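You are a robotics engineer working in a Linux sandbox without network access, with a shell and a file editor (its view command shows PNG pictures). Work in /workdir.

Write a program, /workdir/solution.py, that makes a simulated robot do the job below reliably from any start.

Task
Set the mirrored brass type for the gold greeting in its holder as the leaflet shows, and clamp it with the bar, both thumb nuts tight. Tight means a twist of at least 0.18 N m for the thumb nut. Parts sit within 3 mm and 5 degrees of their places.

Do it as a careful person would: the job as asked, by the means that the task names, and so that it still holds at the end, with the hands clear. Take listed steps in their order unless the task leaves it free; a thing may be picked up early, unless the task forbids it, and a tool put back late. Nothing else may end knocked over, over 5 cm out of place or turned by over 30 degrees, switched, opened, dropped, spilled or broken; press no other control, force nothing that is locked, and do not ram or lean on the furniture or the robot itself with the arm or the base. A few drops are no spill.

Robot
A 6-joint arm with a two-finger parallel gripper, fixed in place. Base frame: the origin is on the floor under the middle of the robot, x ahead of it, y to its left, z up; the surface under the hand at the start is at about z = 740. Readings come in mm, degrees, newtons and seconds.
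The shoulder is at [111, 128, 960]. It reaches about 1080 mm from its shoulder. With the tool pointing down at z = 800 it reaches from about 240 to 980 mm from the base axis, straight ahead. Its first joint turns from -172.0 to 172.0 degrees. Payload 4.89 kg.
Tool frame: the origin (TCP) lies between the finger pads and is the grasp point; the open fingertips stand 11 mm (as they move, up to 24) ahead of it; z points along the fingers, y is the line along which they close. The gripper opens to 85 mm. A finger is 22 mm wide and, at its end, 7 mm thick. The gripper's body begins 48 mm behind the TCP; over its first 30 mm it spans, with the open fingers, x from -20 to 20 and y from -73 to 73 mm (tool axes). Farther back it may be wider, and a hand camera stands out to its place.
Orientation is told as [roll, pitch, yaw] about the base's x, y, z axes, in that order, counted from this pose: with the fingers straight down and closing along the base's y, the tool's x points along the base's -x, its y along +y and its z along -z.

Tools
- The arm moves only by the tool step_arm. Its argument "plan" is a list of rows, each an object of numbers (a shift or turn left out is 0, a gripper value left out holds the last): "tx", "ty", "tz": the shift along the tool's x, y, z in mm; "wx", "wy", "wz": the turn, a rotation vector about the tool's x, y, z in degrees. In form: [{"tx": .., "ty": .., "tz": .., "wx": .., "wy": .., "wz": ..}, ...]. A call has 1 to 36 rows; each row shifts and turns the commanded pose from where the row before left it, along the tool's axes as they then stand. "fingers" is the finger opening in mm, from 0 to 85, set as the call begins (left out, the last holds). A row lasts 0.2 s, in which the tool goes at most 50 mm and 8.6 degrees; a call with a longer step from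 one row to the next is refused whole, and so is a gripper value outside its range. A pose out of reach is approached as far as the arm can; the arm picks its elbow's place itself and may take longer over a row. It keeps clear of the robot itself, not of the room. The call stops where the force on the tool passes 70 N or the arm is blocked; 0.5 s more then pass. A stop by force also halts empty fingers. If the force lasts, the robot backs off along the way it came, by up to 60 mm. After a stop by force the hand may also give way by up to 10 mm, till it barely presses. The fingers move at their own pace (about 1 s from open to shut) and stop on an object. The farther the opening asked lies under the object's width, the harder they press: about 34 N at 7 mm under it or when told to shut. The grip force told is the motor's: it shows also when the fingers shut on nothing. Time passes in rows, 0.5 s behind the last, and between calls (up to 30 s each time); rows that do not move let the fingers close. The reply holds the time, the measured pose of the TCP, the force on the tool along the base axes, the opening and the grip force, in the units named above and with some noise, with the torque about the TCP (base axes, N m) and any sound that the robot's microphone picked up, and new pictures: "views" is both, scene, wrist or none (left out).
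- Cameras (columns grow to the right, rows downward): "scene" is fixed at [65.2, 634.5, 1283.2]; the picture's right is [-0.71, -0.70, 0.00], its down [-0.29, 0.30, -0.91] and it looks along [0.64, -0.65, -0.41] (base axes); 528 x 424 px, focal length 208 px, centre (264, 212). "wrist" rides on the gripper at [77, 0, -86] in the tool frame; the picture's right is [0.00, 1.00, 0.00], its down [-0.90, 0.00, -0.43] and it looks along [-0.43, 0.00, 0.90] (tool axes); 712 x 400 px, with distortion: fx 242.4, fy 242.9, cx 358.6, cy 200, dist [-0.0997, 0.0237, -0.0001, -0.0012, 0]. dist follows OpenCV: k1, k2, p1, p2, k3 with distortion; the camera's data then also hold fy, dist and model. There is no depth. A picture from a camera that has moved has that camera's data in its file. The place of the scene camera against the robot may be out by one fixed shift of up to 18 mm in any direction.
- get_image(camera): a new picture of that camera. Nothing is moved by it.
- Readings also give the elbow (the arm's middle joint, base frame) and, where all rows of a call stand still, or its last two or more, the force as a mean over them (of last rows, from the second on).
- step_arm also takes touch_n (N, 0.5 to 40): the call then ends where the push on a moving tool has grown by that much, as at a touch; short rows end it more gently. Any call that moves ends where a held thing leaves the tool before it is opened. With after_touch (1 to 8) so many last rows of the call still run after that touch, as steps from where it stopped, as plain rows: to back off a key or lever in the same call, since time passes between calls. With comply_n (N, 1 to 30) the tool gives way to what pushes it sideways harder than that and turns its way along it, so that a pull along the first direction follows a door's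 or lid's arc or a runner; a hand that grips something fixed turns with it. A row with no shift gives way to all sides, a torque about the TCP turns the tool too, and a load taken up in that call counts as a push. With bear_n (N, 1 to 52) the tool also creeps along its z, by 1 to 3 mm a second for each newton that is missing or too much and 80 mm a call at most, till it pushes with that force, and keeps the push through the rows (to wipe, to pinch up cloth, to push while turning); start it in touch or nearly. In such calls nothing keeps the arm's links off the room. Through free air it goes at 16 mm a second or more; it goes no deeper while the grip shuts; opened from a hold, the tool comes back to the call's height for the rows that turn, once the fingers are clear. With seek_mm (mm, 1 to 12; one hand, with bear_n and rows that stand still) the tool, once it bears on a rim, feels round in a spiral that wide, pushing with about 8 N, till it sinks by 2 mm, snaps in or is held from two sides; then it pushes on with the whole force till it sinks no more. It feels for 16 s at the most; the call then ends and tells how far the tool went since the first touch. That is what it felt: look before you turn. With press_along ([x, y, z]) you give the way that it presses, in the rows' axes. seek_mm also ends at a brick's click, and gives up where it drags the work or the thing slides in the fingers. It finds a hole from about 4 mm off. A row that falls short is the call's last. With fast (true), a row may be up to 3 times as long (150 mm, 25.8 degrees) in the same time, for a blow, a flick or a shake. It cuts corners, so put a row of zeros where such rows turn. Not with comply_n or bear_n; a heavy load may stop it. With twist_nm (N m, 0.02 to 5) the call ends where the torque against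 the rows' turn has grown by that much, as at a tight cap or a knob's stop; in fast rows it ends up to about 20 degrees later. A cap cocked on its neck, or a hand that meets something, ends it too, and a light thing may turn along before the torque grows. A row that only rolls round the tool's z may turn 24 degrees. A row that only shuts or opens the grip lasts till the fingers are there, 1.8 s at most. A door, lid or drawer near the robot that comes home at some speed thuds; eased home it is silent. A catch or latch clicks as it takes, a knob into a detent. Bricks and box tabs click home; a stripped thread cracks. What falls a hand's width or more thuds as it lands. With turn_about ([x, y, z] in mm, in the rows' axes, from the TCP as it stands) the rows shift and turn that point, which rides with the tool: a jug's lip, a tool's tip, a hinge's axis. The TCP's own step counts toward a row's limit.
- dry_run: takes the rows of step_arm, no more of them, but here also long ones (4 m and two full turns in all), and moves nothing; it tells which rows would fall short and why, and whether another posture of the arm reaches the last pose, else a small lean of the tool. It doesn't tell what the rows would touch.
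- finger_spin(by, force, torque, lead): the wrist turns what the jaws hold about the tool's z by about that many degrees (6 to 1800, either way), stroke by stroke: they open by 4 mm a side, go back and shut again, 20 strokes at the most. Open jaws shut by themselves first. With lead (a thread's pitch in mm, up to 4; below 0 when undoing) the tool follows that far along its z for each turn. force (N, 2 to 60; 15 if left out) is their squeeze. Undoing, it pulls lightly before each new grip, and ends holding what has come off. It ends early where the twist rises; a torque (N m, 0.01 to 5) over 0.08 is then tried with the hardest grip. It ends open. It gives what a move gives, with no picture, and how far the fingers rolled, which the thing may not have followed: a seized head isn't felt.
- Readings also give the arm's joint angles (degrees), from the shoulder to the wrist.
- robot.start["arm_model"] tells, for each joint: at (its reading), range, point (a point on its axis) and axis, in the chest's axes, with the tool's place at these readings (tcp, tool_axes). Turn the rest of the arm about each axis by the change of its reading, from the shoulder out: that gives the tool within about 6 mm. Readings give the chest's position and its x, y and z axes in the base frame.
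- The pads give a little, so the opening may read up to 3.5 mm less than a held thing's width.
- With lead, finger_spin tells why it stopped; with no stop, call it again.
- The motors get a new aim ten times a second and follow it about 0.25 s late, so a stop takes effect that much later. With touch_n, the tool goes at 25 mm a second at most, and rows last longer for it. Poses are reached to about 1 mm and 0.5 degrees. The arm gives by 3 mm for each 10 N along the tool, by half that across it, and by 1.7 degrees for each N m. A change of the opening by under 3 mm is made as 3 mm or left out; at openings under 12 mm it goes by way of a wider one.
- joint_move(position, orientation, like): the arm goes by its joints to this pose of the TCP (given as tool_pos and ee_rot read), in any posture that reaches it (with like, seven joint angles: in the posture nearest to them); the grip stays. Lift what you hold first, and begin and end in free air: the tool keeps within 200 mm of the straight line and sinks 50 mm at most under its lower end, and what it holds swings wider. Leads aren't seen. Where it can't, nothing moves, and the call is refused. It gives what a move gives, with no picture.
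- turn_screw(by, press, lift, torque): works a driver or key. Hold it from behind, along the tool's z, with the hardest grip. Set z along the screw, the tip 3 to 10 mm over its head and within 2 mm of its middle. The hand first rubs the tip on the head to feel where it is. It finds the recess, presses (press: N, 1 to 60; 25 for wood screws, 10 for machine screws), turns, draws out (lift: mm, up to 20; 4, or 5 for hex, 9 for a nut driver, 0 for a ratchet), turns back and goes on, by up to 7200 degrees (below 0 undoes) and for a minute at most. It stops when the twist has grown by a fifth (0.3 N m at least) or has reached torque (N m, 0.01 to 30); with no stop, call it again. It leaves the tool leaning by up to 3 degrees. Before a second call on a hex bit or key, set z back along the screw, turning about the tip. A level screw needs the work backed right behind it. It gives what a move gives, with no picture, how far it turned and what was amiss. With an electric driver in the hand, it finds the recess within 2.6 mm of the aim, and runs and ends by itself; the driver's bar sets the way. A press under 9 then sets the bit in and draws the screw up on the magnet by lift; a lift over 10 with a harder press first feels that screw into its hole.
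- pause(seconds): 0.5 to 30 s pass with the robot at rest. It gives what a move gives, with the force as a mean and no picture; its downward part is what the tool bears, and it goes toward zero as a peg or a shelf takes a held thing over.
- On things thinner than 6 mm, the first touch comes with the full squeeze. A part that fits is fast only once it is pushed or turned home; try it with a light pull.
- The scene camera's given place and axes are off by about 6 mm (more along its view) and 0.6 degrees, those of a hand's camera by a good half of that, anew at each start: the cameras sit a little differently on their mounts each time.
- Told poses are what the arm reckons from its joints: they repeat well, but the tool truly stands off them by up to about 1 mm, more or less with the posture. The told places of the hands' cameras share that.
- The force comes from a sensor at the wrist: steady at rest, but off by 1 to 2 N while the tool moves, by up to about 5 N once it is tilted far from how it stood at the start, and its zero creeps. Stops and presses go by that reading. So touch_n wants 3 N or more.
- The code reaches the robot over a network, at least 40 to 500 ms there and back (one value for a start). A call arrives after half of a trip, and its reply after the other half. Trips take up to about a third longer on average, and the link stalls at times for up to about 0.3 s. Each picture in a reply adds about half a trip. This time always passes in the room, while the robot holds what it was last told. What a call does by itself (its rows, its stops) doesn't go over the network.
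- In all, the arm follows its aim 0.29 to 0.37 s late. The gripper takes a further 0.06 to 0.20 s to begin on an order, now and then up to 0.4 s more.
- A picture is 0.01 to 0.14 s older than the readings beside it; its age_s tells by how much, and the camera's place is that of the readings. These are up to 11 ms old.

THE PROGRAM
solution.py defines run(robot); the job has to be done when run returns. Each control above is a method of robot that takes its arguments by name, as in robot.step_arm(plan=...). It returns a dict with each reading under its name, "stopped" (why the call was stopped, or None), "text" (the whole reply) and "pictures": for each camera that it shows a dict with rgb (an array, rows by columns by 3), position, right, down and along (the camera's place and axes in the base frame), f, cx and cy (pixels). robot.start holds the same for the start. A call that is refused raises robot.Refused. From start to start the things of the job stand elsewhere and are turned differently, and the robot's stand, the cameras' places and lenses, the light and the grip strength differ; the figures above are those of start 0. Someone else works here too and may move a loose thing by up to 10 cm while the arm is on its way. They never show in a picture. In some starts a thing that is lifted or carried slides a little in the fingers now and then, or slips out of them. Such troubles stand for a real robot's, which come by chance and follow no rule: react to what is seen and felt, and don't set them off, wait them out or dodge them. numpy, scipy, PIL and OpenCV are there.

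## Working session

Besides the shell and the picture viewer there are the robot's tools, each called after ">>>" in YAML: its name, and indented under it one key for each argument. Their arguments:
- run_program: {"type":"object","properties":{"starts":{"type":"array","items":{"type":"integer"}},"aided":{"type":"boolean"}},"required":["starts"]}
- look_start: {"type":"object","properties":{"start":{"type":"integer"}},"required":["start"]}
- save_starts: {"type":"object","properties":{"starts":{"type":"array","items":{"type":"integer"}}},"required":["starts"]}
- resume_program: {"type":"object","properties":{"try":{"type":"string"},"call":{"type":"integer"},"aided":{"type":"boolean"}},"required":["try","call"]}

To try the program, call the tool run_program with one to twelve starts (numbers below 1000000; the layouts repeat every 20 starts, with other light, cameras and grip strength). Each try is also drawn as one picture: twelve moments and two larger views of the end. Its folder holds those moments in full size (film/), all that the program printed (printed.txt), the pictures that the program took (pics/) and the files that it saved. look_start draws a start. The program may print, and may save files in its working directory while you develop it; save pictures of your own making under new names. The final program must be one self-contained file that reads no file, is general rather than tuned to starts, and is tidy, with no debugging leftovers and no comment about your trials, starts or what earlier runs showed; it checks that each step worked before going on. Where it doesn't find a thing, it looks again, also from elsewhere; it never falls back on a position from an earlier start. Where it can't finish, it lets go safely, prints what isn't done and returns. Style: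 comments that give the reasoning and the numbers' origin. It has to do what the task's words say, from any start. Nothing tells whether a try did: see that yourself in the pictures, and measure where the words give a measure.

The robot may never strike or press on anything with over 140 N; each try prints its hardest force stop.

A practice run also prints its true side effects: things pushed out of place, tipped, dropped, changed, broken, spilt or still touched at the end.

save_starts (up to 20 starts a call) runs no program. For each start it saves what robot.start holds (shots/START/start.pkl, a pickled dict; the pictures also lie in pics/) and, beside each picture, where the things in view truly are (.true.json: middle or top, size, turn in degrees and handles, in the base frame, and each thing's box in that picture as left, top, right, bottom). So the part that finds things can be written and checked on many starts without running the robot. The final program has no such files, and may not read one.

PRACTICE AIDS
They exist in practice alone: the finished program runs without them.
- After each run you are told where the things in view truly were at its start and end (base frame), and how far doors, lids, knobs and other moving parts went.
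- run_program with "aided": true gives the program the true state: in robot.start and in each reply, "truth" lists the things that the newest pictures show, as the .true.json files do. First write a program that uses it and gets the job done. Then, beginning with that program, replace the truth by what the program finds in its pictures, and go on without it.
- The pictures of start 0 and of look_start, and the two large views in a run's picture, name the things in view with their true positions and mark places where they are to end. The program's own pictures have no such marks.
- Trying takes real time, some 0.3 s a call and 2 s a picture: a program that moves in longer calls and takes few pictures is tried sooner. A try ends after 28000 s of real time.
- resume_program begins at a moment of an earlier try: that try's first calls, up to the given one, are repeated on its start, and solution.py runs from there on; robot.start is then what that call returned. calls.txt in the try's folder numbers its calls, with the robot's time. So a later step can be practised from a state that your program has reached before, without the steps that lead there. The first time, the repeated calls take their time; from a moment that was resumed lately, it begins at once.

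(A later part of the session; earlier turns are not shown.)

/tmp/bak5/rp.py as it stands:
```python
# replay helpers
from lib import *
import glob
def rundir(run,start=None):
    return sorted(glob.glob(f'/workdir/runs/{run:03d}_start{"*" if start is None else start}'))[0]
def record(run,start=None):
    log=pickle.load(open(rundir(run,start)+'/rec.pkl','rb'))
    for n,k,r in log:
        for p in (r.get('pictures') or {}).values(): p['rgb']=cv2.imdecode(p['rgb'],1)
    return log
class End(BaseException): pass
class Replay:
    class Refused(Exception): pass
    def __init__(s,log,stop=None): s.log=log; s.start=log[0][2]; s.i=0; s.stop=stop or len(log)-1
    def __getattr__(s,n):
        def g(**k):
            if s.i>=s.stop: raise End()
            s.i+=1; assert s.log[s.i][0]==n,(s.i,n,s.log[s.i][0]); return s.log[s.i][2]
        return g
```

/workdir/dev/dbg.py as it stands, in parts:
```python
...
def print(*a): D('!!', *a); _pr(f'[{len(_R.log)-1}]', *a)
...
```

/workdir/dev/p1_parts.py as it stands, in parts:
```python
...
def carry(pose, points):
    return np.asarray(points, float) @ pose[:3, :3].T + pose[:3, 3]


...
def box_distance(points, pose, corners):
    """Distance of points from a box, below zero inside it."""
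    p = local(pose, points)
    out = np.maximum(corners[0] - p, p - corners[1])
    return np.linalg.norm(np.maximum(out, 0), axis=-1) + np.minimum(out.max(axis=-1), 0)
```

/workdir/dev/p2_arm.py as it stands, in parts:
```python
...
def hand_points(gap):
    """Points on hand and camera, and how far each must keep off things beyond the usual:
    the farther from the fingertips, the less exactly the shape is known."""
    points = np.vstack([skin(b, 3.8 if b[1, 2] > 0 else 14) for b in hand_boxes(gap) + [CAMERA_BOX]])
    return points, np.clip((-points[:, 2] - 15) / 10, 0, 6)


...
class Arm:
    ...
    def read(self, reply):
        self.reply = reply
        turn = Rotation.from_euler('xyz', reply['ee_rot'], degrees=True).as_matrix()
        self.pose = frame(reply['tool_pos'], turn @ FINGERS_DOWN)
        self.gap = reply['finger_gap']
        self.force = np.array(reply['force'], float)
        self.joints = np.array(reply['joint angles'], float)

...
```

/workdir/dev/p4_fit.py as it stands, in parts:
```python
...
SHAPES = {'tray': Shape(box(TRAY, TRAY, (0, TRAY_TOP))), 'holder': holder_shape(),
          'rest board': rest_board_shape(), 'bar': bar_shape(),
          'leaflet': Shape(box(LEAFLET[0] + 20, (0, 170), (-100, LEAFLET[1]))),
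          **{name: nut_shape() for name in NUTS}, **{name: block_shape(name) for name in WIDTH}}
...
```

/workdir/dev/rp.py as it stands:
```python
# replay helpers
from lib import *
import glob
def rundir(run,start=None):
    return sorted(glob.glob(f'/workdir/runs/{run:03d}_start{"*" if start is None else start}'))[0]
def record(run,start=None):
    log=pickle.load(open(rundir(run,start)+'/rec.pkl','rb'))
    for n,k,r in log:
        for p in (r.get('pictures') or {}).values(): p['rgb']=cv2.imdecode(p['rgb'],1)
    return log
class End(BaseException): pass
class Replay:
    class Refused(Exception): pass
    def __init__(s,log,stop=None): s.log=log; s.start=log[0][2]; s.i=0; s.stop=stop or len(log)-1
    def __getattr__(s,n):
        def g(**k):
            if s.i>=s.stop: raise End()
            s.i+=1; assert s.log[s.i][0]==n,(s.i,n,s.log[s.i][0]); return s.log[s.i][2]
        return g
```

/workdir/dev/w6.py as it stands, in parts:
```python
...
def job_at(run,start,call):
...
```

View /tmp/m1.png

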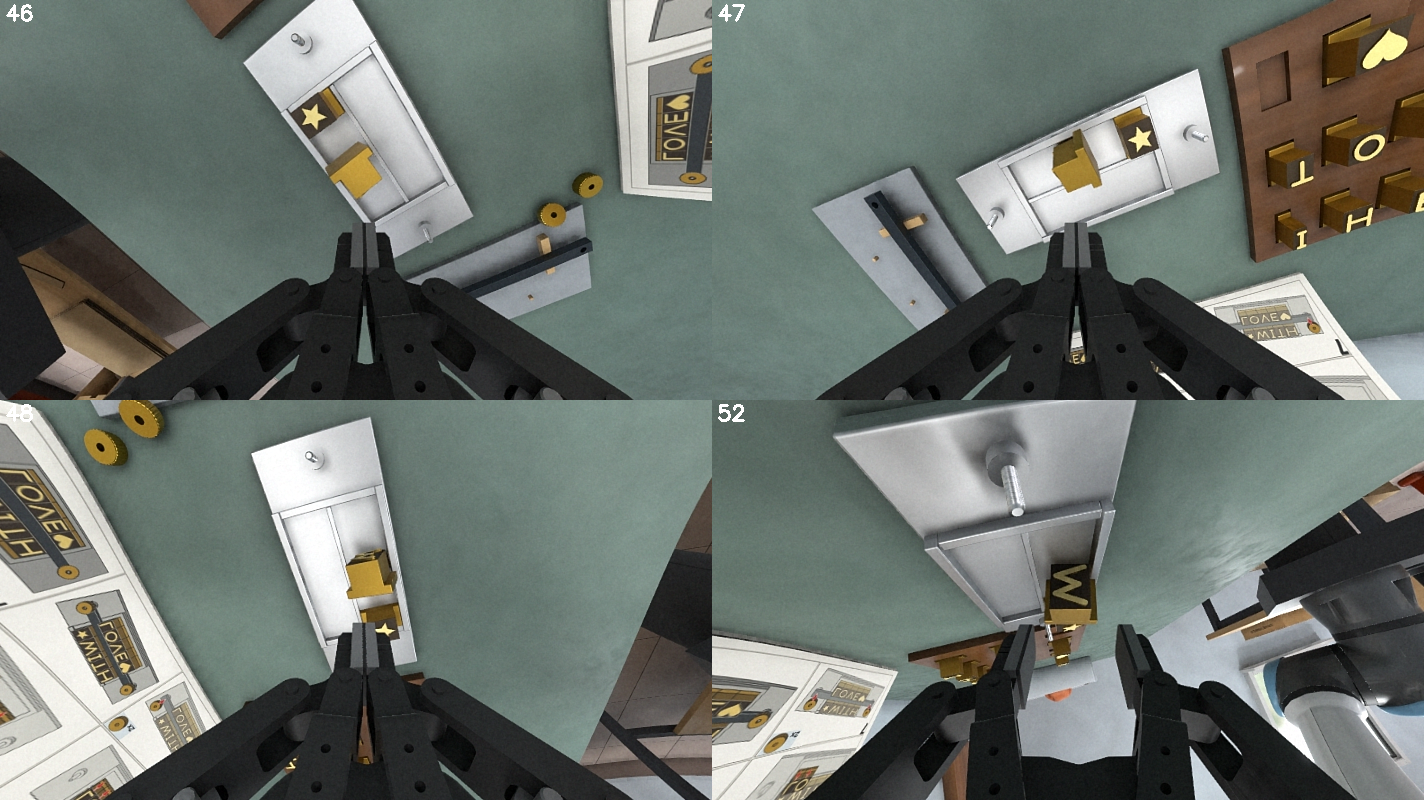

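View /tmp/m.png

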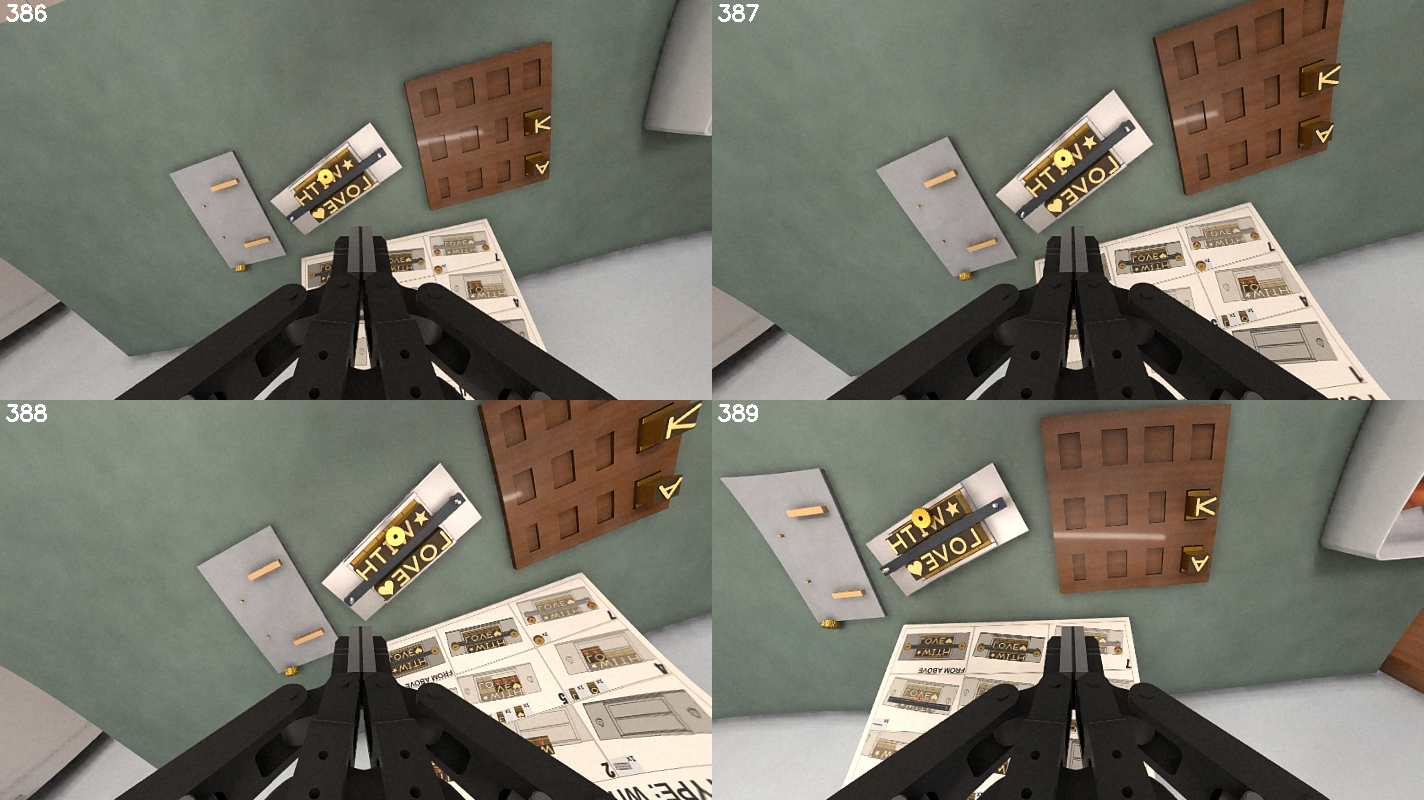

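```bash
cd /workdir/dev && python3 - <<'E'
from w6 import *
j,log=job_at(53,433,52)
for i,(n,k,r) in enumerate(log):
    if k.get('touch_n')==6 and i>50: print(i,r['tool_pos'],r['force'],r['moment'],r['stopped'][:120])
j.arm.read(log[54][2]); t=j.arm.pose
pts,extra=hand_points(44); P=carry(t,pts)
for name,pose in j.poses.items():
    for b in SHAPES[name].boxes:
        d=box_distance(P,pose,b)
        if d.min()<12: print(name,b.ravel(),round(d.min(),1),pts[d.argmin()])
print(log[53][2]['force'],log[53][2]['moment'])
dM=np.array(log[54][2]['moment'])-log[53][2]['moment']; dF=np.array(log[54][2]['force'])-log[53][2]['force']
print(dF@t[:3,:3],dM@t[:3,:3])
E
```

```text
54 [615.3, 278.8, 786.7] [0.4, -2.2, 3.1] [0.17, -0.01, -0.2] stopped in row 6: the force on the tool changed by as much as was asked; the commanded pose now lies on the row's line, 
67 [614.2, 278.8, 786.4] [1.6, -2.7, 3.1] [0.16, -0.01, -0.22] stopped in row 6: the force on the tool changed by as much as was asked; the commanded pose now lies on the row's line, 
80 [615.0, 279.2, 786.5] [0.9, -3.0, 3.2] [0.2, 0.02, -0.25] stopped in row 6: the force on the tool changed by as much as was asked; the commanded pose now lies on the row's line, 
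93 [615.3, 279.1, 786.9] [1.7, -3.4, 2.9] [0.23, 0.01, -0.28] stopped in row 6: the force on the tool changed by as much as was asked; the commanded pose now lies on the row's line, 
106 [615.7, 279.1, 786.8] [0.9, -2.7, 3.1] [0.16, -0.05, -0.25] stopped in row 6: the force on the tool changed by as much as was asked; the commanded pose now lies on the row's line, 
119 [614.2, 279.2, 786.6] [1.2, -3.5, 3.2] [0.21, 0.06, -0.25] stopped in row 6: the force on the tool changed by as much as was asked; the commanded pose now lies on the row's line, 
132 [615.7, 278.8, 786.9] [1.1, -3.2, 3.4] [0.17, 0.04, -0.23] stopped in row 6: the force on the tool changed by as much as was asked; the commanded pose now lies on the row's line, 
145 [614.2, 279.8, 786.8] [1.0, -3.3, 3.8] [0.16, 0.02, -0.22] stopped in row 6: the force on the tool changed by as much as was asked; the commanded pose now lies on the row's line, 
158 [614.8, 279.5, 786.9] [1.9, -3.5, 3.5] [0.16, -0.01, -0.25] stopped in row 6: the force on the tool changed by as much as was asked; the commanded pose now lies on the row's line, 
holder [-125.  -52.    0.  125.   52.   12.] 4.4 [ 11.   -29.5   22.11]
holder [-72.   43.    0.   72.   49.4  21. ] 8.6 [11.   22.   22.11]
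[1.2, -3.1, 1.7] [0.17, -0.01, -0.25]
[-1.83  0.16 -0.19] [-0.03  0.01 -0.03]
```

```bash
cd /workdir/dev && ls && cat mk.sh && wc -l p*_*.py
```

```text
GL.pkl
bak
base.py
cal7.pkl
cl.py
cont.py
dbg.py
dbgdraw.py
dims.py
dims2.py
ed.py
ex1.py
ex10.py
ex11.py
ex12.py
ex13.py
ex14.py
ex15.py
ex16.py
ex17.py
ex18.py
ex2.py
ex3.py
ex4.py
ex5.py
ex6.py
ex7.py
ex8.py
ex9.py
gly.py
gly2.py
gly3.py
holder7.pkl
inject.py
key.txt
lg.py
lib.py
load.py
mk.sh
mont.py
p1_parts.py
p2_arm.py
p3_view.py
p4_fit.py
p5_find.py
p6_scene.py
p7_scout.py
p8_hands.py
p9_job.py
perch.py
pic.py
probe.py
r.py
res.py
rp.py
st.py
st2.py
state_23_1_107.pkl
state_23_3_220.pkl
state_23_3_234.pkl
state_23_5_176.pkl
state_23_9_177.pkl
state_28_3_228.pkl
state_32_3_36.pkl
state_38_214_160.pkl
state_40_215_134.pkl
state_42_217_614.pkl
state_51_401_262.pkl
stats.py
sv.py
t1.py
t2.py
t3.py
t4.py
t5.py
t6.py
v1.py
v10.py
v11.py
v12.py
v2.py
v3.py
v4.py
v5.py
v6.py
v7.py
v8.py
v9.py
w1.py
w10.py
w2.py
w3.py
w4.py
w5.py
w6.py
w7.py
w8.py
w9.py
x6.npy
#!/bin/bash
# mk.sh [extra files...] : builds solution.py
cd /workdir/dev; cat p[0-9]_*.py "$@" > ../solution.py; python3 -m py_compile ../solution.py && wc -l ../solution.py
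   159 p1_parts.py
   211 p2_arm.py
    65 p3_view.py
   244 p4_fit.py
   274 p5_find.py
   113 p6_scene.py
   358 p7_scout.py
   314 p8_hands.py
   364 p9_job.py
  2102 total
```

```bash
cd /workdir/dev && cat p9_job.py
```

```text
# ---------------------------------------------------------------------------------------
# The job
# ---------------------------------------------------------------------------------------
THREAD = 6.0                        # a nut put on its stud rests this far above the bar
NUT_GAP = 38.0
TIGHTENING = NUTS[::-1] * 2         # each nut works on the other through the bar: in turn, twice
TWIST, LEAST_TWIST = 0.26, 0.2      # N m: over the 0.18 asked, and gentle for an M6 thread


class Job(Handler):
    """The leaflet's steps. Each ends with a check, and raises Setback if that fails."""

    def __init__(self, robot):
        super().__init__(robot)
        self.screwed = set()        # the nuts that have been turned onto their threads
        self.tight = []             # the nuts in the order in which they came tight

    def on_holder(self):
        """The pose of the held thing in the holder's axes."""
        return between(self.poses['holder'], self.arm.pose @ self.in_hand)

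    def above(self, place):
        """How far the held thing is above its place."""
        return self.on_holder()[2, 3] - place[2, 3]

    def tool_for(self, place):
        return self.poses['holder'] @ place @ np.linalg.inv(self.in_hand)

    def hover(self, place, height, slack):
        """Bring the held thing to a height over its place, and measure it and the holder in
        one picture, so that the camera's own errors cancel. Returns the tool's pose for the place.

        A thing that slides in the fingers mostly sinks; slack is how far off it may be besides.
        What sits so that the fingers would not go into the holder is put down to be taken anew."""
        name = self.held
        for _ in range(3):
            planned = self.tool_for(place)
            self.travel(raised(planned, height), step_mm=20, look=True)
            self.check_hold()
            view, believed = self.snap(), self.arm.pose @ self.in_hand
            solids = [(believed, box(170, 60, 80))] * (name == 'bar')       # its ends alone show well
            pose, share = best_fit(SHAPES[name], [believed], [view], slack, solids)
            for sunk in (4, 8, 12):
                other = best_fit(SHAPES[name], [raised(believed, -sunk)], [view], slack, solids)
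                pose, share = other if other[1] > share + 0.08 else (pose, share)
            if share > 0.55:
                self.in_hand = between(self.arm.pose, pose)
            if not self.follow_holder(view):
                continue
            tool = self.tool_for(place)
            cramped = self.room(tool, self.grip.width + 4, 'leaflet') < 0.3
            if share <= 0.55 or cramped or tilt_of(self.grip.pose @ self.in_hand) > 8:
                self.put_down()
                raise Setback(f'the {name} sat askew in the fingers')
            if apart(tool, planned) < 12:
                return tool
        raise Setback('the holder does not stay put')

    def lower(self, tool, place, within):
        """Feel the held thing down into its place. Where it stays on a rim, rub it round there."""
        arm = self.arm
        arm.feel(raised(tool, -3), 6, 1.5)
        self.check_hold()
        if self.above(place) > within:
            arm.run([arm.aim] * 6, free=False, bear_n=10, seek_mm=2.5)
            arm.forget_aim()
            self.check_hold()
        if self.above(place) > within:
            raise Setback(f'the {self.held} stops {self.above(place):.0f} mm above its place')

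    def view_holder(self):
        """Views of the whole holder from its two long sides, which together show heights well."""
        middle = carry(self.poses['holder'], UP * COLLAR_TOP)
        turn = (yaw_of(self.poses['holder']) - bearing_of(middle)) % 180
        views = [view for side in (-90, 90) for view in self.look(middle, 230, wrap(turn + side))]
        if not views:
            raise Setback('there is no room to look at the holder')
        return views

    def sits(self, name, place, views):
        """Whether the views show the thing in its place, inside the 3 mm and 5 degrees allowed."""
        wanted, solids = self.poses['holder'] @ place, self.solids(name) + self.held_solids()
        shape, slack = SHAPES[name], (2, 1, 2, 3, 3, 2)
        # Dark edges do not show among the dark faces of the type. So a block is judged by its
        # glyph alone, which any tilt would shift, and the bar by its ends.
        if name in WIDTH:
            shape, slack = block_shape(name, False), (2, 2, 2, 0, 0, 2)
        elif name == 'bar':
            solids.append((wanted, box(2 * CHANNEL_END, 60, 80)))
        pose, share = best_fit(shape, [wanted], views, slack, solids)
        miss = between(wanted, pose)
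        shows = share > (0.65 if name in WIDTH else 0.5)
        return shows and np.linalg.norm(miss[:3, 3]) < 2.8 and tilt_of(miss) < 4.5

    def inspect(self, name, place, views):
        """Check a thing that was just let go, and count it as done."""
        self.follow_holder(views[-1])
        if not self.sits(name, place, views):
            self.lose(name)
            raise Setback(f'the {name} does not sit in its place')
        self.poses[name] = self.poses['holder'] @ place
        self.done.append(name)

    def review(self):
        """See that the type set so far still stands, since what falls on it may shift it.
        A block that has shifted is to be set anew, and so are those after it in its row."""
        views = self.view_holder()
        self.follow_holder(views[-1])
        for _, names in ROWS:
            for name in [n for n in names if n in self.done]:
                face = carry(self.poses[name], [UP * FACE])
                clear = [view for view in views if view.sees(face, self.solids(name) + self.held_solids())[0]]
                if clear and not self.sits(name, PLACES[name], clear):
                    self.done = [n for n in self.done if n not in names[names.index(name):]]
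                    self.lose(name)

    def find_missing(self):
        for name in PLACES:
            if name not in self.poses and name != self.held:
                self.search(name)

    def make_way(self, name):
        """Take off the holder what lies there before its turn, the last first."""
        for other in reversed(PLACES):
            loose = other in self.poses.keys() - {name, *self.done}
            if loose and self.over('holder', SHAPES[other].corners(self.poses[other])):
                if self.held:
                    self.put_down()
                    self.find_missing()
                self.pick(other)
                self.put_down()
                self.find_missing()

    def set_block(self, name, attempt):
        arm, place = self.arm, PLACES[name]
        self.take(name)
        tool = self.hover(place, 48, (1.5, 2, 3, 1, 5, 3))
        along = self.poses['holder'][:3, 0]
        # It comes down 2 mm off the block before it and is then pushed up to that, with 4 N
        # or a little more: the arm gives 1 mm to that, and the holder stays put.
        aside, pressed = shifted(tool, -2 * along), shifted(tool, 2.5 * along)
        push = 4.0 + min(attempt, 2)
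        self.go(raised(aside, 36))
        if arm.feel(raised(aside, 11.5), 6, 4) and self.above(place) > 14:
            raise Setback(f'the {name} met something above its place')
        if name in (ROWS[0][1][-1], ROWS[1][1][-1]):
            # The last of a row has 1 mm to spare, so it is pushed up while over the end wall.
            arm.feel(raised(pressed, 11.5), push, 0.7)
            self.lower(raised(arm.aim, -11.5), place, 2.5)
        else:
            self.lower(aside, place, 2.5)
            self.go(raised(arm.aim, 3), free=False)
            arm.feel(raised(pressed, arm.aim[2, 3] - tool[2, 3]), push, 0.7)
            arm.feel(raised(arm.aim, -4), 4, 1.0)
        self.let_go(7, 48)
        self.inspect(name, place, [self.snap()])

    def line_up(self, tool, height):
        """Come to a height over a pose so that the bar's holes are within 0.7 mm of it, and
        return what to aim at for that. The arm lands up to 1 mm and 0.5 degrees off and
        sticks on small steps, so it aims off by what it missed and comes anew from afar."""
        aim, detour = tool, flat(3, 3, -8, 2)
        for _ in range(4):
            self.go(raised(aim, height) @ detour, raised(aim, height), step_mm=15, free=False)
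            miss = between(raised(tool, height), self.arm.pose)
            if np.linalg.norm(miss[:2, 3]) + STUD_X * abs(miss[1, 0]) < 0.7:
                break
            aim = aim @ np.linalg.inv(flat(*0.8 * miss[:2, 3], 0, 0.8 * yaw_of(miss)))
        return aim

    def ease_bar_down(self):
        """A bar that missed a stud stays on top of it. Each end that is still up is gripped
        between the type and the stud, and rubbed round there till it sinks."""
        arm, gap = self.arm, BAR[1] + 16
        for side in (1, -1):
            tools = [self.poses['holder'] @ Grip((side * 85, 0, STUD_TOP + 2), (0, 0, yaw), BAR[1]).pose
                     for yaw in (0, 180)]
            tool = max(tools, key=lambda t: self.room(t, gap, 'bar'))
            self.travel(raised(tool, 25), gap)
            if not arm.feel(tool, 6, 4):
                arm.set_fingers(0)
                if arm.gap > BAR[1] - 4.5:
                    arm.run([arm.aim] * 6, free=False, bear_n=8, seek_mm=2.5)
                    arm.forget_aim()
                arm.set_fingers(gap)
            self.go(raised(tool, 25), step_mm=15)

    def fit_bar(self, name):
        """Start the bar on the studs, and let it slide down them between the rows."""
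        self.take(name)
        # Either way round will do: the nearer, if the wrist turns that far.
        place = nearest_turn(PLACES[name], self.on_holder(), 2)
        if not self.arm.turns_to(self.tool_for(place)):
            place = place @ flat(0, 0, 0, 180)
        started = raised(place, STUD_TOP - COLLAR_TOP - 1)
        tool = self.hover(started, 30, (1, 0.3, 2, 0, 3, 0.2))
        self.lower(self.line_up(tool, 10), started, 2.0)
        self.let_go(10, 40)
        views = self.view_holder()
        if not self.sits(name, place, views):
            self.ease_bar_down()
            views = self.view_holder()
        self.inspect(name, place, views)

    def nut_place(self, name):
        """A nut's place, turned so that the hand has the most room for its right-angle strokes."""
        place = PLACES[name]
        outward = unit(carry(self.poses['holder'], place[:3, 3]) * (1, 1, 0))

        def ease(yaw):
            tools = [self.tool_for(place @ flat(0, 0, 20, yaw + more)) for more in (0, -90, -45, 45, 90)]
            return min(15, *(self.room(tool, 40, name) for tool in tools)) - 3 * outward @ tools[0][:3, 0]

        return place @ flat(0, 0, 0, max(range(0, 360, 20), key=ease))

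    def reach_nut(self, name):
        """Put the open fingers round a nut that is on its stud. Returns its place and height over it."""
        self.in_hand = np.linalg.inv(setting_grips(name)[0].pose)
        place = self.nut_place(name)
        for _ in range(3):
            self.travel(raised(self.tool_for(place), 50), NUT_GAP, look=True)
            view = self.snap()
            if self.follow_holder(view):
                break
        wanted = self.poses['holder'] @ place
        fits = [fit(SHAPES[name], raised(wanted, z), [view], (0.4, 0.4, 3, 0, 0, 0), solids=self.solids(name))
                for z in (0, 5)]
        pose, share = max(fits, key=lambda result: result[1])
        if share < 0.5:
            self.lose(name)
            raise Setback(f'the {name} is not on its stud')
        height = max(0.0, pose[2, 3] - wanted[2, 3])
        self.go(raised(self.tool_for(place), height + 14))
        if self.arm.feel(raised(self.tool_for(place), height), 6, 3) and self.above(place) > height + 2:
            raise Setback(f'the fingers met something on the way to the {name}')
        return place, height

    def run_nut_down(self, name):
        """Screw a nut down till it all but touches. The bar lies on the type, so a nut
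        tightened alone would lever its other end up."""
        arm, stud = self.arm, self.poses['holder'] @ PLACES[name]
        if name in self.poses and apart(self.poses[name], stud) < 2.5 and tilt_of(self.poses[name]) < 8:
            place, height = self.reach_nut(name)
            # The thread takes a nut one way up only; the other way up, it drops onto the bar.
            if height < THREAD / 2 and name not in self.screwed:
                self.poses[name] = SHAPES[name].turned_over(self.poses['holder'] @ place)
                raise Setback(f'the {name} has to be turned over')
        else:
            self.take(name)
            place = self.nut_place(name)
            tool = self.hover(place, 35, (1.5, 2, 3, 3, 3, 0))
            self.go(raised(tool, THREAD + 9))
            self.lower(raised(tool, THREAD - 2), place, THREAD + 2.6)
            if self.above(place) < THREAD - 2:
                self.let_go(12, 30)
                self.poses[name] = stud
                raise Setback(f'the {name} went down past the start of the thread')
            height, self.held = THREAD, None
            self.in_hand[2, 3] = self.grip.pose[2, 3]       # as it is gripped from the first turn on
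        self.poses[name] = self.poses['holder'] @ place
        self.screwed.add(name)
        # One turn takes up the thread. A call lasts a minute at most, which is nearly three.
        for most in (1.0, 2.5, 2.5, 2.5):
            if height < 0.5:
                break
            turns = min(most, (height - 0.3) / PITCH)
            arm.read(arm.robot.finger_spin(by=360.0 * turns, lead=PITCH, torque=LEAST_TWIST, force=20))
            arm.forget_aim()
            height -= PITCH * abs(arm.reply['fingers rolled']) / 360
            if arm.reply['stopped']:
                break
            # The arm may stick on steps as small as the lead, so it is set to the nut's height anew.
            tool = raised(self.tool_for(place), height)
            self.go(raised(tool, 8), tool, free=False)
        self.go(raised(arm.aim, 55), step_mm=15, look=True)
        self.inspect(name, place, [self.snap()])

    def tighten_nut(self, name):
        """Right-angle strokes at full squeeze, till the wrist feels the nut stand up to the twist.

        The pads slip at about 0.012 N m for each newton of squeeze, so a weak grip never gets
        to the full twist. It takes the nut as far as it can, and is then held to the least."""
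        arm = self.arm
        self.reach_nut(name)
        start = arm.aim @ flat(0, 0, 0, -45)
        for twist in [TWIST] * 5 + [LEAST_TWIST] * 3:
            self.go(start)
            arm.set_fingers(0)
            # Slowly, since the stop comes a third of a second late.
            stopped = arm.run([start @ flat(0, 0, 0, a) for a in range(3, 91, 3)], free=False, twist_nm=twist)
            arm.set_fingers(NUT_GAP)
            if stopped:
                break
        self.go(raised(arm.aim, 55), step_mm=15)
        if 'torque grew' not in (stopped or ''):
            raise Setback(f'the {name} did not come tight: {stopped or "it still turns"}')
        self.tight.append(name)

    def next_step(self, attempt):
        """Do the first of the leaflet's steps that is still open."""
        if self.held and attempt % 3 == 2:      # twice in vain with one grip: take it anew
            self.put_down()
        self.find_missing()
        if self.done and 'bar' not in self.done and (attempt or len(self.done) == len(block_places())):
            self.review()
            self.find_missing()
        name = next((name for name in PLACES if name not in self.done), None)
        if name is None:
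            return self.tighten_nut(TIGHTENING[len(self.tight)])
        self.tight.clear()
        if self.held not in (None, name):
            self.put_down()
            self.find_missing()
        self.make_way(name)
        if name in WIDTH:
            return self.set_block(name, attempt)
        return self.run_nut_down(name) if name in NUTS else self.fit_bar(name)

    def persist(self, step):
        """Go at a step till it works out, ten times at the most."""
        for attempt in range(10):
            try:
                if attempt:
                    self.recover()
                return step(attempt)
            except (Setback, self.arm.robot.Refused) as setback:
                print(f'Setback: {setback}')
        raise GiveUp('the same step failed ten times')

    def check_all(self, attempt):
        """A last look; what is clearly seen to be amiss no longer counts as done."""
        self.review()
        views = self.view_holder()
        for name in ('bar', *NUTS):
            if not self.sits(name, between(self.poses['holder'], self.poses[name]), views):
                self.done.remove(name)

    def carry_out(self):
        self.persist(lambda attempt: self.survey())
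        for _ in range(3 * (len(PLACES) + len(TIGHTENING))):
            self.persist(self.next_step)
            if len(self.tight) == len(TIGHTENING):
                return self.persist(self.check_all)
        raise GiveUp('the type does not stay in its place')

    def stand_clear(self, attempt):
        if self.held:
            self.put_down()
        self.go(raised(self.arm.aim, max(0.0, BENCH + 220 - self.arm.aim[2, 3])))


def run(robot):
    job = Job(robot)
    try:
        job.carry_out()
    except Exception as reason:         # whatever it is, the hand still has to let go and stand clear
        print(f'Cannot go on: {reason}')
    try:
        job.persist(job.stand_clear)
    except GiveUp as reason:
        print(f'The hand could not be brought clear: {reason}')
    left = [f'{name} not in place' for name in PLACES if name not in job.done]
    left += [f'{name} not tight' for name in NUTS if name not in job.tight]
    print(f'Not done: {", ".join(left)}' if left else 'The type is set and clamped, both nuts tight.')
```

```bash
cd /workdir/dev && cat p8_hands.py
```

```text
# ---------------------------------------------------------------------------------------
# Picking things up and putting them down
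# ---------------------------------------------------------------------------------------
def block_places():
    """Each block's pose on the holder. The rows are 130 mm long in channels of 131."""
    places = {}
    for side, names in ROWS:
        edge = CHANNEL_END
        for name in names:
            places[name] = flat(edge - WIDTH[name] / 2, side * ROW_Y, PLATE[2])
            edge -= WIDTH[name]
    return places


PLACES = {**block_places(), 'bar': flat(0, 0, COLLAR_TOP),
          **{name: flat(side * STUD_X, 0, COLLAR_TOP + BAR[2]) for name, side in zip(NUTS, (1, -1))}}


class Grip:
    """A way to hold a thing: the tool's pose in the thing's axes, and the width gripped.

    The fingers close along the y of the axes given and point along their -z, pitched by so
    many degrees. Their ends lie that far past the centre and aside of it."""

    def __init__(self, centre, axes, width, pitch=0, past=0, aside=0):
        turn = spin(axes) @ spin((0, pitch, 0)) @ FINGERS_DOWN
        self.pose = frame(centre, turn) @ frame((aside, 0, past - tip_ahead(width)))
        self.width = width
        self.hold = 1.0             # how much of the contact needed for a firm hold it has


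def setting_grips(name):
    """Grips from above with which the thing can be set in its place, the best first."""
    if name in WIDTH:
        # The fingertips stay 5 mm over the holder's walls, and the 22 mm wide fingers keep
        # 2.5 mm back from the side that will lie against the block before.
        x = min(0.0, WIDTH[name] / 2 - 13.5)
        return [Grip((x, 0, 14), (0, 0, yaw), HEAD) for yaw in (180, 0)]
    if name in NUTS:
        return [Grip((0, 0, 2.5), (0, 0, yaw), 2 * NUT_RADIUS) for yaw in range(0, 360, 15)]
    # Held by an end, the bar's 2.7 N would turn it in a weak grip. Between the type there is
    # no room for fingers, so they take only its upper half, which lets it just reach the studs.
    # 20 mm off its middle, the camera sees an end of it.
    return [Grip((side * x, 0, BAR[2] / 2), (0, 0, 90 + 90 * side), BAR[1])
            for x in (20, -20) for side in (1, -1)]


@functools.cache
def shifting_grips(name):
    """Grips from all round, for moving a thing that cannot be taken by a setting grip."""
    # Pairs of faces: their middle, their axes, how far apart they are, and their size.
    if name in WIDTH:
        faces = [((0, 0, 19), (0, 0, yaw), HEAD, (WIDTH[name], NECK - SHOULDER)) for yaw in (0, 180)]
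        faces += [((0, 0, 15), (0, 0, yaw), WIDTH[name], (HEAD, NECK)) for yaw in (90, -90)]
        faces += [((0, 0, 16), (roll, 0, 0), FACE, (WIDTH[name] - 6, HEAD - 6)) for roll in (90, -90)]
    elif name in NUTS:
        faces = [((0, 0, 6), (0, 0, yaw), 2 * NUT_RADIUS, (4, NUT_HEIGHT)) for yaw in range(0, 360, 20)]
        faces += [((0, 0, 6), (roll, 0, 0), NUT_HEIGHT, (20, 20)) for roll in (90, -90)]
    else:
        faces = [((x, 0, 5), (0, 0, yaw), BAR[1], (22, BAR[2])) for x in (0, 30, -30) for yaw in (0, 180)]
        faces += [((x, 0, 5), (roll, 0, 0), BAR[2], (22, BAR[1])) for x in (0, 30, -30) for roll in (90, -90)]
    grips = []
    for centre, axes, width, (across, high) in faces:
        spots = level_grid((0, 0, 0), 4, 1).reshape(-1, 3)[:, (0, 2, 1)] * (across / 9, 0, high / 9)
        spots = carry(frame(centre, axes), spots)
        for pitch, past, aside in itertools.product(range(0, 360, 10), (9, 6, 3, 0, -3), (0, -5, 5)):
            grip = Grip(centre, axes, width, pitch, past, aside)
            x, _, z = local(grip.pose, spots).T
            # The outermost 1.5 mm of a pad may miss; 220 mm^2, or most of a small face, is firm.
            share = np.mean((np.abs(x) < 9.5) & (z < tip_ahead(width) - 1.5))
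            grip.hold = min(1.0, share / min(0.7, 220 / (across * high)))
            grips += [grip] * int(grip.hold > 0.25)
    return grips


def ways_up(name):
    """The directions in a thing that may be up when it is put down: first the wanted ones, then
    those that lead there. Bar and nuts fall flat from a slant; turning over goes by way of a side."""
    if name in WIDTH:
        return [(0, 0, 1)], [(1, 0, 0), (-1, 0, 0), (0, 1, 0), (0, -1, 0)]
    if name in NUTS:
        return [(0, 0, 1)], *([(*side, z) for side in circle(1, 36)] for z in (1.2, 0))
    return [(0, 0, 1), (1e-6, 0, -1)], [(0, y, z) for y in (1, -1) for z in (1.2, -1.2)]


def lean_of(tool):
    return 180.0 - tilt_of(tool)


def backed(tool, distance):
    return tool @ frame((0, 0, -distance))


class Handler(Scout):
    """Takes things wherever and however they lie."""

    HOVER = 50.0                    # how far back from a grip the last picture is taken
    MAX_LEAN = 62.0                 # beyond that the hand's body nears the bench

    def __init__(self, robot):
        super().__init__(robot)
        self.grip = None

    def usable_grips(self, name):
        """The setting grips. A block goes in one way round only, so a grip is left out if
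        with it the wrist would not turn to the place, or the camera would meet the leaflet."""
        def fitness(grip):
            tool = self.poses['holder'] @ PLACES[name] @ grip.pose
            return self.arm.turns_to(tool), min(1.0, self.room(tool, grip.width + 4, *PLACES))

        grips = setting_grips(name)
        return [grip for grip in grips if name not in WIDTH or fitness(grip) == max(map(fitness, grips))]

    def opening(self, name, grip):
        """The widest opening with which the grip can be reached, or None if there is no room."""
        tool = self.poses[name] @ grip.pose
        if lean_of(tool) > self.MAX_LEAN or self.room(tool, grip.width + 4) < 0.8:
            return None
        for gap in grip.width + np.array([16, 11, 7, 5]):
            way = [tool, backed(tool, 12), backed(tool, 25), self.aloft(backed(tool, self.HOVER), gap),
                   raised(tool, 60)]
            if all(self.room(pose, gap) > 0.8 for pose in way[:-1]) and self.arm.solve(way[-1]) is not None:
                return gap
        return None

    def resting_tool(self, name, in_hand, width, spots, ups):
        """The tool's pose for resting the thing on one of the spots with one of these directions up.
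        Where a finger would meet the bench first, the thing is left a little way to fall."""
        grips = self.usable_grips(name)

        def handy(pose):
            return tilt_of(pose) > 1 or any(self.arm.turns_to(pose @ grip.pose) for grip in grips)

        for up, fall, spot in itertools.product(ups, (0, 4, 12), spots):
            turn = spin(swing(unit(np.array(up, float)), UP))
            tools = [SHAPES[name].laid(spin((0, 0, yaw)) @ turn, spot + UP * fall) @ np.linalg.inv(in_hand)
                     for yaw in range(0, 360, 30)]
            if lean_of(tools[0]) > self.MAX_LEAN or (fall > 4 and name in WIDTH):
                continue
            # Best with the fingers pointing away from the robot, or the camera on its side.
            outward = unit(spot * (1, 1, 0))
            for tool in sorted(tools, key=lambda t: outward @ (t[:3, 0] - 4 * t[:3, 2]))[:8]:
                way = tool, backed(tool, 40), raised(tool, 60)
                if all(self.room(pose, width + 12, name) > 1 for pose in way) and handy(tool @ in_hand):
                    return tool
        return None

    def choose_grip(self, name):
        """A grip, the opening for it, and whether the thing can be set in place with it."""
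        pose = self.poses[name]
        grips = self.usable_grips(name)
        if name not in WIDTH:
            # The camera is best toward the bar's nearer end, and then on the robot's side,
            # away from the leaflet.
            grips.sort(key=lambda g: 2 * (g.pose[0, 0] * g.pose[0, 3] < -10)
                       + unit(pose[:3, 3]) @ (pose @ g.pose)[:3, 0])
        direct = next(((grip, gap, True) for grip in grips if (gap := self.opening(name, grip))), None)
        # The shallow grip for setting the bar may well miss one that lies at a slant.
        if direct and (name != 'bar' or tilt_of(pose) < 3):
            return direct
        spots = self.free_spots(name)
        # Failing all else, a slight hold will do to bring it out into the open as it lies.
        for ups, hold in [(ups, 0.45) for ups in ways_up(name)] + [([pose[2, :3]], 0.0)]:
            def strain(grip):
                """Much lean now or when putting down, a slight hold, or a hand that has to roll."""
                tool = pose @ grip.pose
                upright = np.max(unit(np.array(ups, float)) @ -grip.pose[:3, 2])
                lean = max(lean_of(tool), np.degrees(np.arccos(min(1.0, upright))))
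                return lean + 50 * (1 - grip.hold) + 60 * abs(tool[2, 1]) if lean < self.MAX_LEAN else np.inf

            firm = [grip for grip in shifting_grips(name) if grip.hold > hold and strain(grip) < np.inf]
            for grip in sorted(firm, key=strain):
                if gap := self.opening(name, grip):
                    if self.resting_tool(name, np.linalg.inv(grip.pose), grip.width, spots, ups) is not None:
                        return grip, gap, False
        if direct:
            return direct
        # A thing that was only seen from afar is looked at closely before it is pressed on.
        if name in self.last_seen:
            self.slide_out(name)
        else:
            self.lose(name)
        raise Setback(f'there was no room to grip the {name}')

    def slide_out(self, name):
        """Press the shut fingertips on a thing that is hemmed in, and slide it to where it has room."""
        shape, pose = SHAPES[name], self.poses[name]
        points = carry(pose, np.vstack([skin(corners, 5) for corners in shape.boxes]))
        middle, top = carry(pose, shape.middle), points[:, 2].max()
        gripped = np.linalg.norm(points - middle, axis=1) < 35
        walls = [(p, corners) for p, corners in self.solids(name)
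                 if carry(p, corner_points(corners))[:, 2].max() > points[:, 2].min() + 3]

        def rooms(shift):
            return np.min([box_distance(points + shift, *wall) for wall in walls], axis=0)

        # It may brush past what it touches now, and wants 16 mm round it for a finger.
        best, slide, brush = -np.inf, np.zeros(3), min(rooms(0).min(), 0.0) - 1.0
        for way in np.c_[circle(1, 72), np.zeros(72)]:
            for length in range(10, 180, 10):
                room = rooms(length * way)
                if room.min() < brush:
                    break
                if (gain := min(room[gripped].min(), 16) - 0.04 * length) > best:
                    best, slide = gain, length * way

        def ease(tool):
            room = min(8, *(self.room(shifted(tool, s * slide), 0, name) for s in (0, 0.5, 1)))
            return room + abs(tool[:3, 0] @ pose[:3, 0])

        tool = max((tool_pose((*middle[:2], top + tip_ahead(0)), yaw_of(pose) + yaw)
                    for yaw in range(0, 360, 15)), key=ease)
        self.lose(name)
        self.travel(self.aloft(raised(tool, 20), 0), 0)
        self.go(raised(tool, 8), step_mm=15)
        if self.arm.feel(raised(tool, middle[2] - top), 5, 1.5):
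            # The pads grip better than the bench; 2 mm more make the push about 10 N.
            self.go(raised(self.arm.aim, -2), free=False)
            self.arm.feel(shifted(self.arm.aim, slide), 14, 4)
            self.last_seen[name] = shifted(pose, slide)

    def holding(self):
        """The pads give up to 3.5 mm; empty, the fingers shut right up."""
        return self.held is not None and -4.5 < self.arm.gap - self.grip.width < 3

    def check_hold(self):
        if not self.holding():
            raise Setback(f'the {self.held} is not in the fingers')

    def pick(self, name):
        """Lift the thing. True if it is held by a setting grip."""
        if name not in self.poses:
            self.search(name)
        for _ in range(3):
            grip, gap, for_setting = self.choose_grip(name)
            before = self.poses[name]
            hover = backed(before @ grip.pose, self.HOVER)
            self.travel(self.aloft(hover, gap), gap, look=True)
            view = self.snap()
            if name in WIDTH:
                self.note_blocks(view, self.glyphs(view), name)
            if not self.confirm(name, view):
                self.lose(name)
                raise Setback(f'the {name} is not where it was')
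            tool = self.poses[name] @ grip.pose
            change = between(before @ grip.pose, tool)
            as_planned = np.linalg.norm(change[:3, 3]) < 8 and abs(yaw_of(change)) < 10
            if as_planned and (gap := self.opening(name, grip)):
                break
        else:
            raise Setback(f'the {name} does not stay put')
        self.go(backed(tool, 35), backed(tool, 22), fingers=float(gap))
        touched = self.arm.feel(tool, 6, 4)
        short = between(self.arm.pose, tool)[2, 3]
        if touched and short > 2:
            self.lose(name)
            self.go(backed(tool, 35))
            raise Setback(f'the fingers met something on the way to the {name}')
        # The arm lands within a millimetre or so, which a shallow grip cannot spare.
        if not touched and short > 0.8:
            self.arm.feel(backed(self.arm.aim, -short), 6, 1)
        self.arm.set_fingers(0)
        self.held, self.grip, self.in_hand = name, grip, between(self.arm.pose, self.poses.pop(name))
        # The pads draw the thing to the middle between them.
        self.in_hand[1, 3] = np.linalg.inv(grip.pose)[1, 3]
        self.check_hold()
        self.go(raised(self.arm.aim, 12), step_mm=6)
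        self.go(self.aloft(self.arm.aim, grip.width), step_mm=15)
        self.check_hold()
        return for_setting

    def let_go(self, more, back):
        """Open by so much more than the grip, and draw back out of the way."""
        self.check_hold()
        name, self.held = self.held, None
        self.poses[name] = self.arm.pose @ self.in_hand
        self.arm.set_fingers(self.grip.width + more)
        self.go(backed(self.arm.aim, back), step_mm=15, look=True)

    def put_down(self):
        """Rest what is held on bare bench, upright if the grip allows."""
        name, width = self.held, self.grip.width
        spots = self.free_spots(name)
        tool = self.resting_tool(name, self.in_hand, width, spots, sum(ways_up(name), []))
        if tool is None:
            tool = tool_pose(spots[0], bearing_of(spots[0]))
            tool = raised(tool, BENCH - self.lowest(tool, width))
        self.travel(self.aloft(tool, width), step_mm=20)
        self.go(raised(tool, 20), step_mm=15)
        self.arm.feel(raised(tool, -12), 5, 3)
        self.let_go(12, 40)
        self.lose(name)

    def take(self, name):
        """End with the thing held by a setting grip, shifting it first where need be."""
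        for _ in range(4):
            if self.held == name or self.pick(name):
                return
            self.put_down()
        raise Setback(f'the {name} could not be stood upright')

    def recover(self):
        """After a setback: rise clear, and note if the thing in the fingers has gone."""
        arm = self.arm
        arm.run([arm.aim] * 2, free=False)
        if self.held and not self.holding():
            self.last_seen[self.held] = arm.pose @ self.in_hand
            self.held = None
            # Fingers that shut on the wrong thing, or at a slant, must not lift it.
            if arm.gap > 3:
                arm.set_fingers(min(arm.gap + 10, 85))
        self.go(self.aloft(raised(arm.aim, 10), arm.gap), step_mm=15)
```

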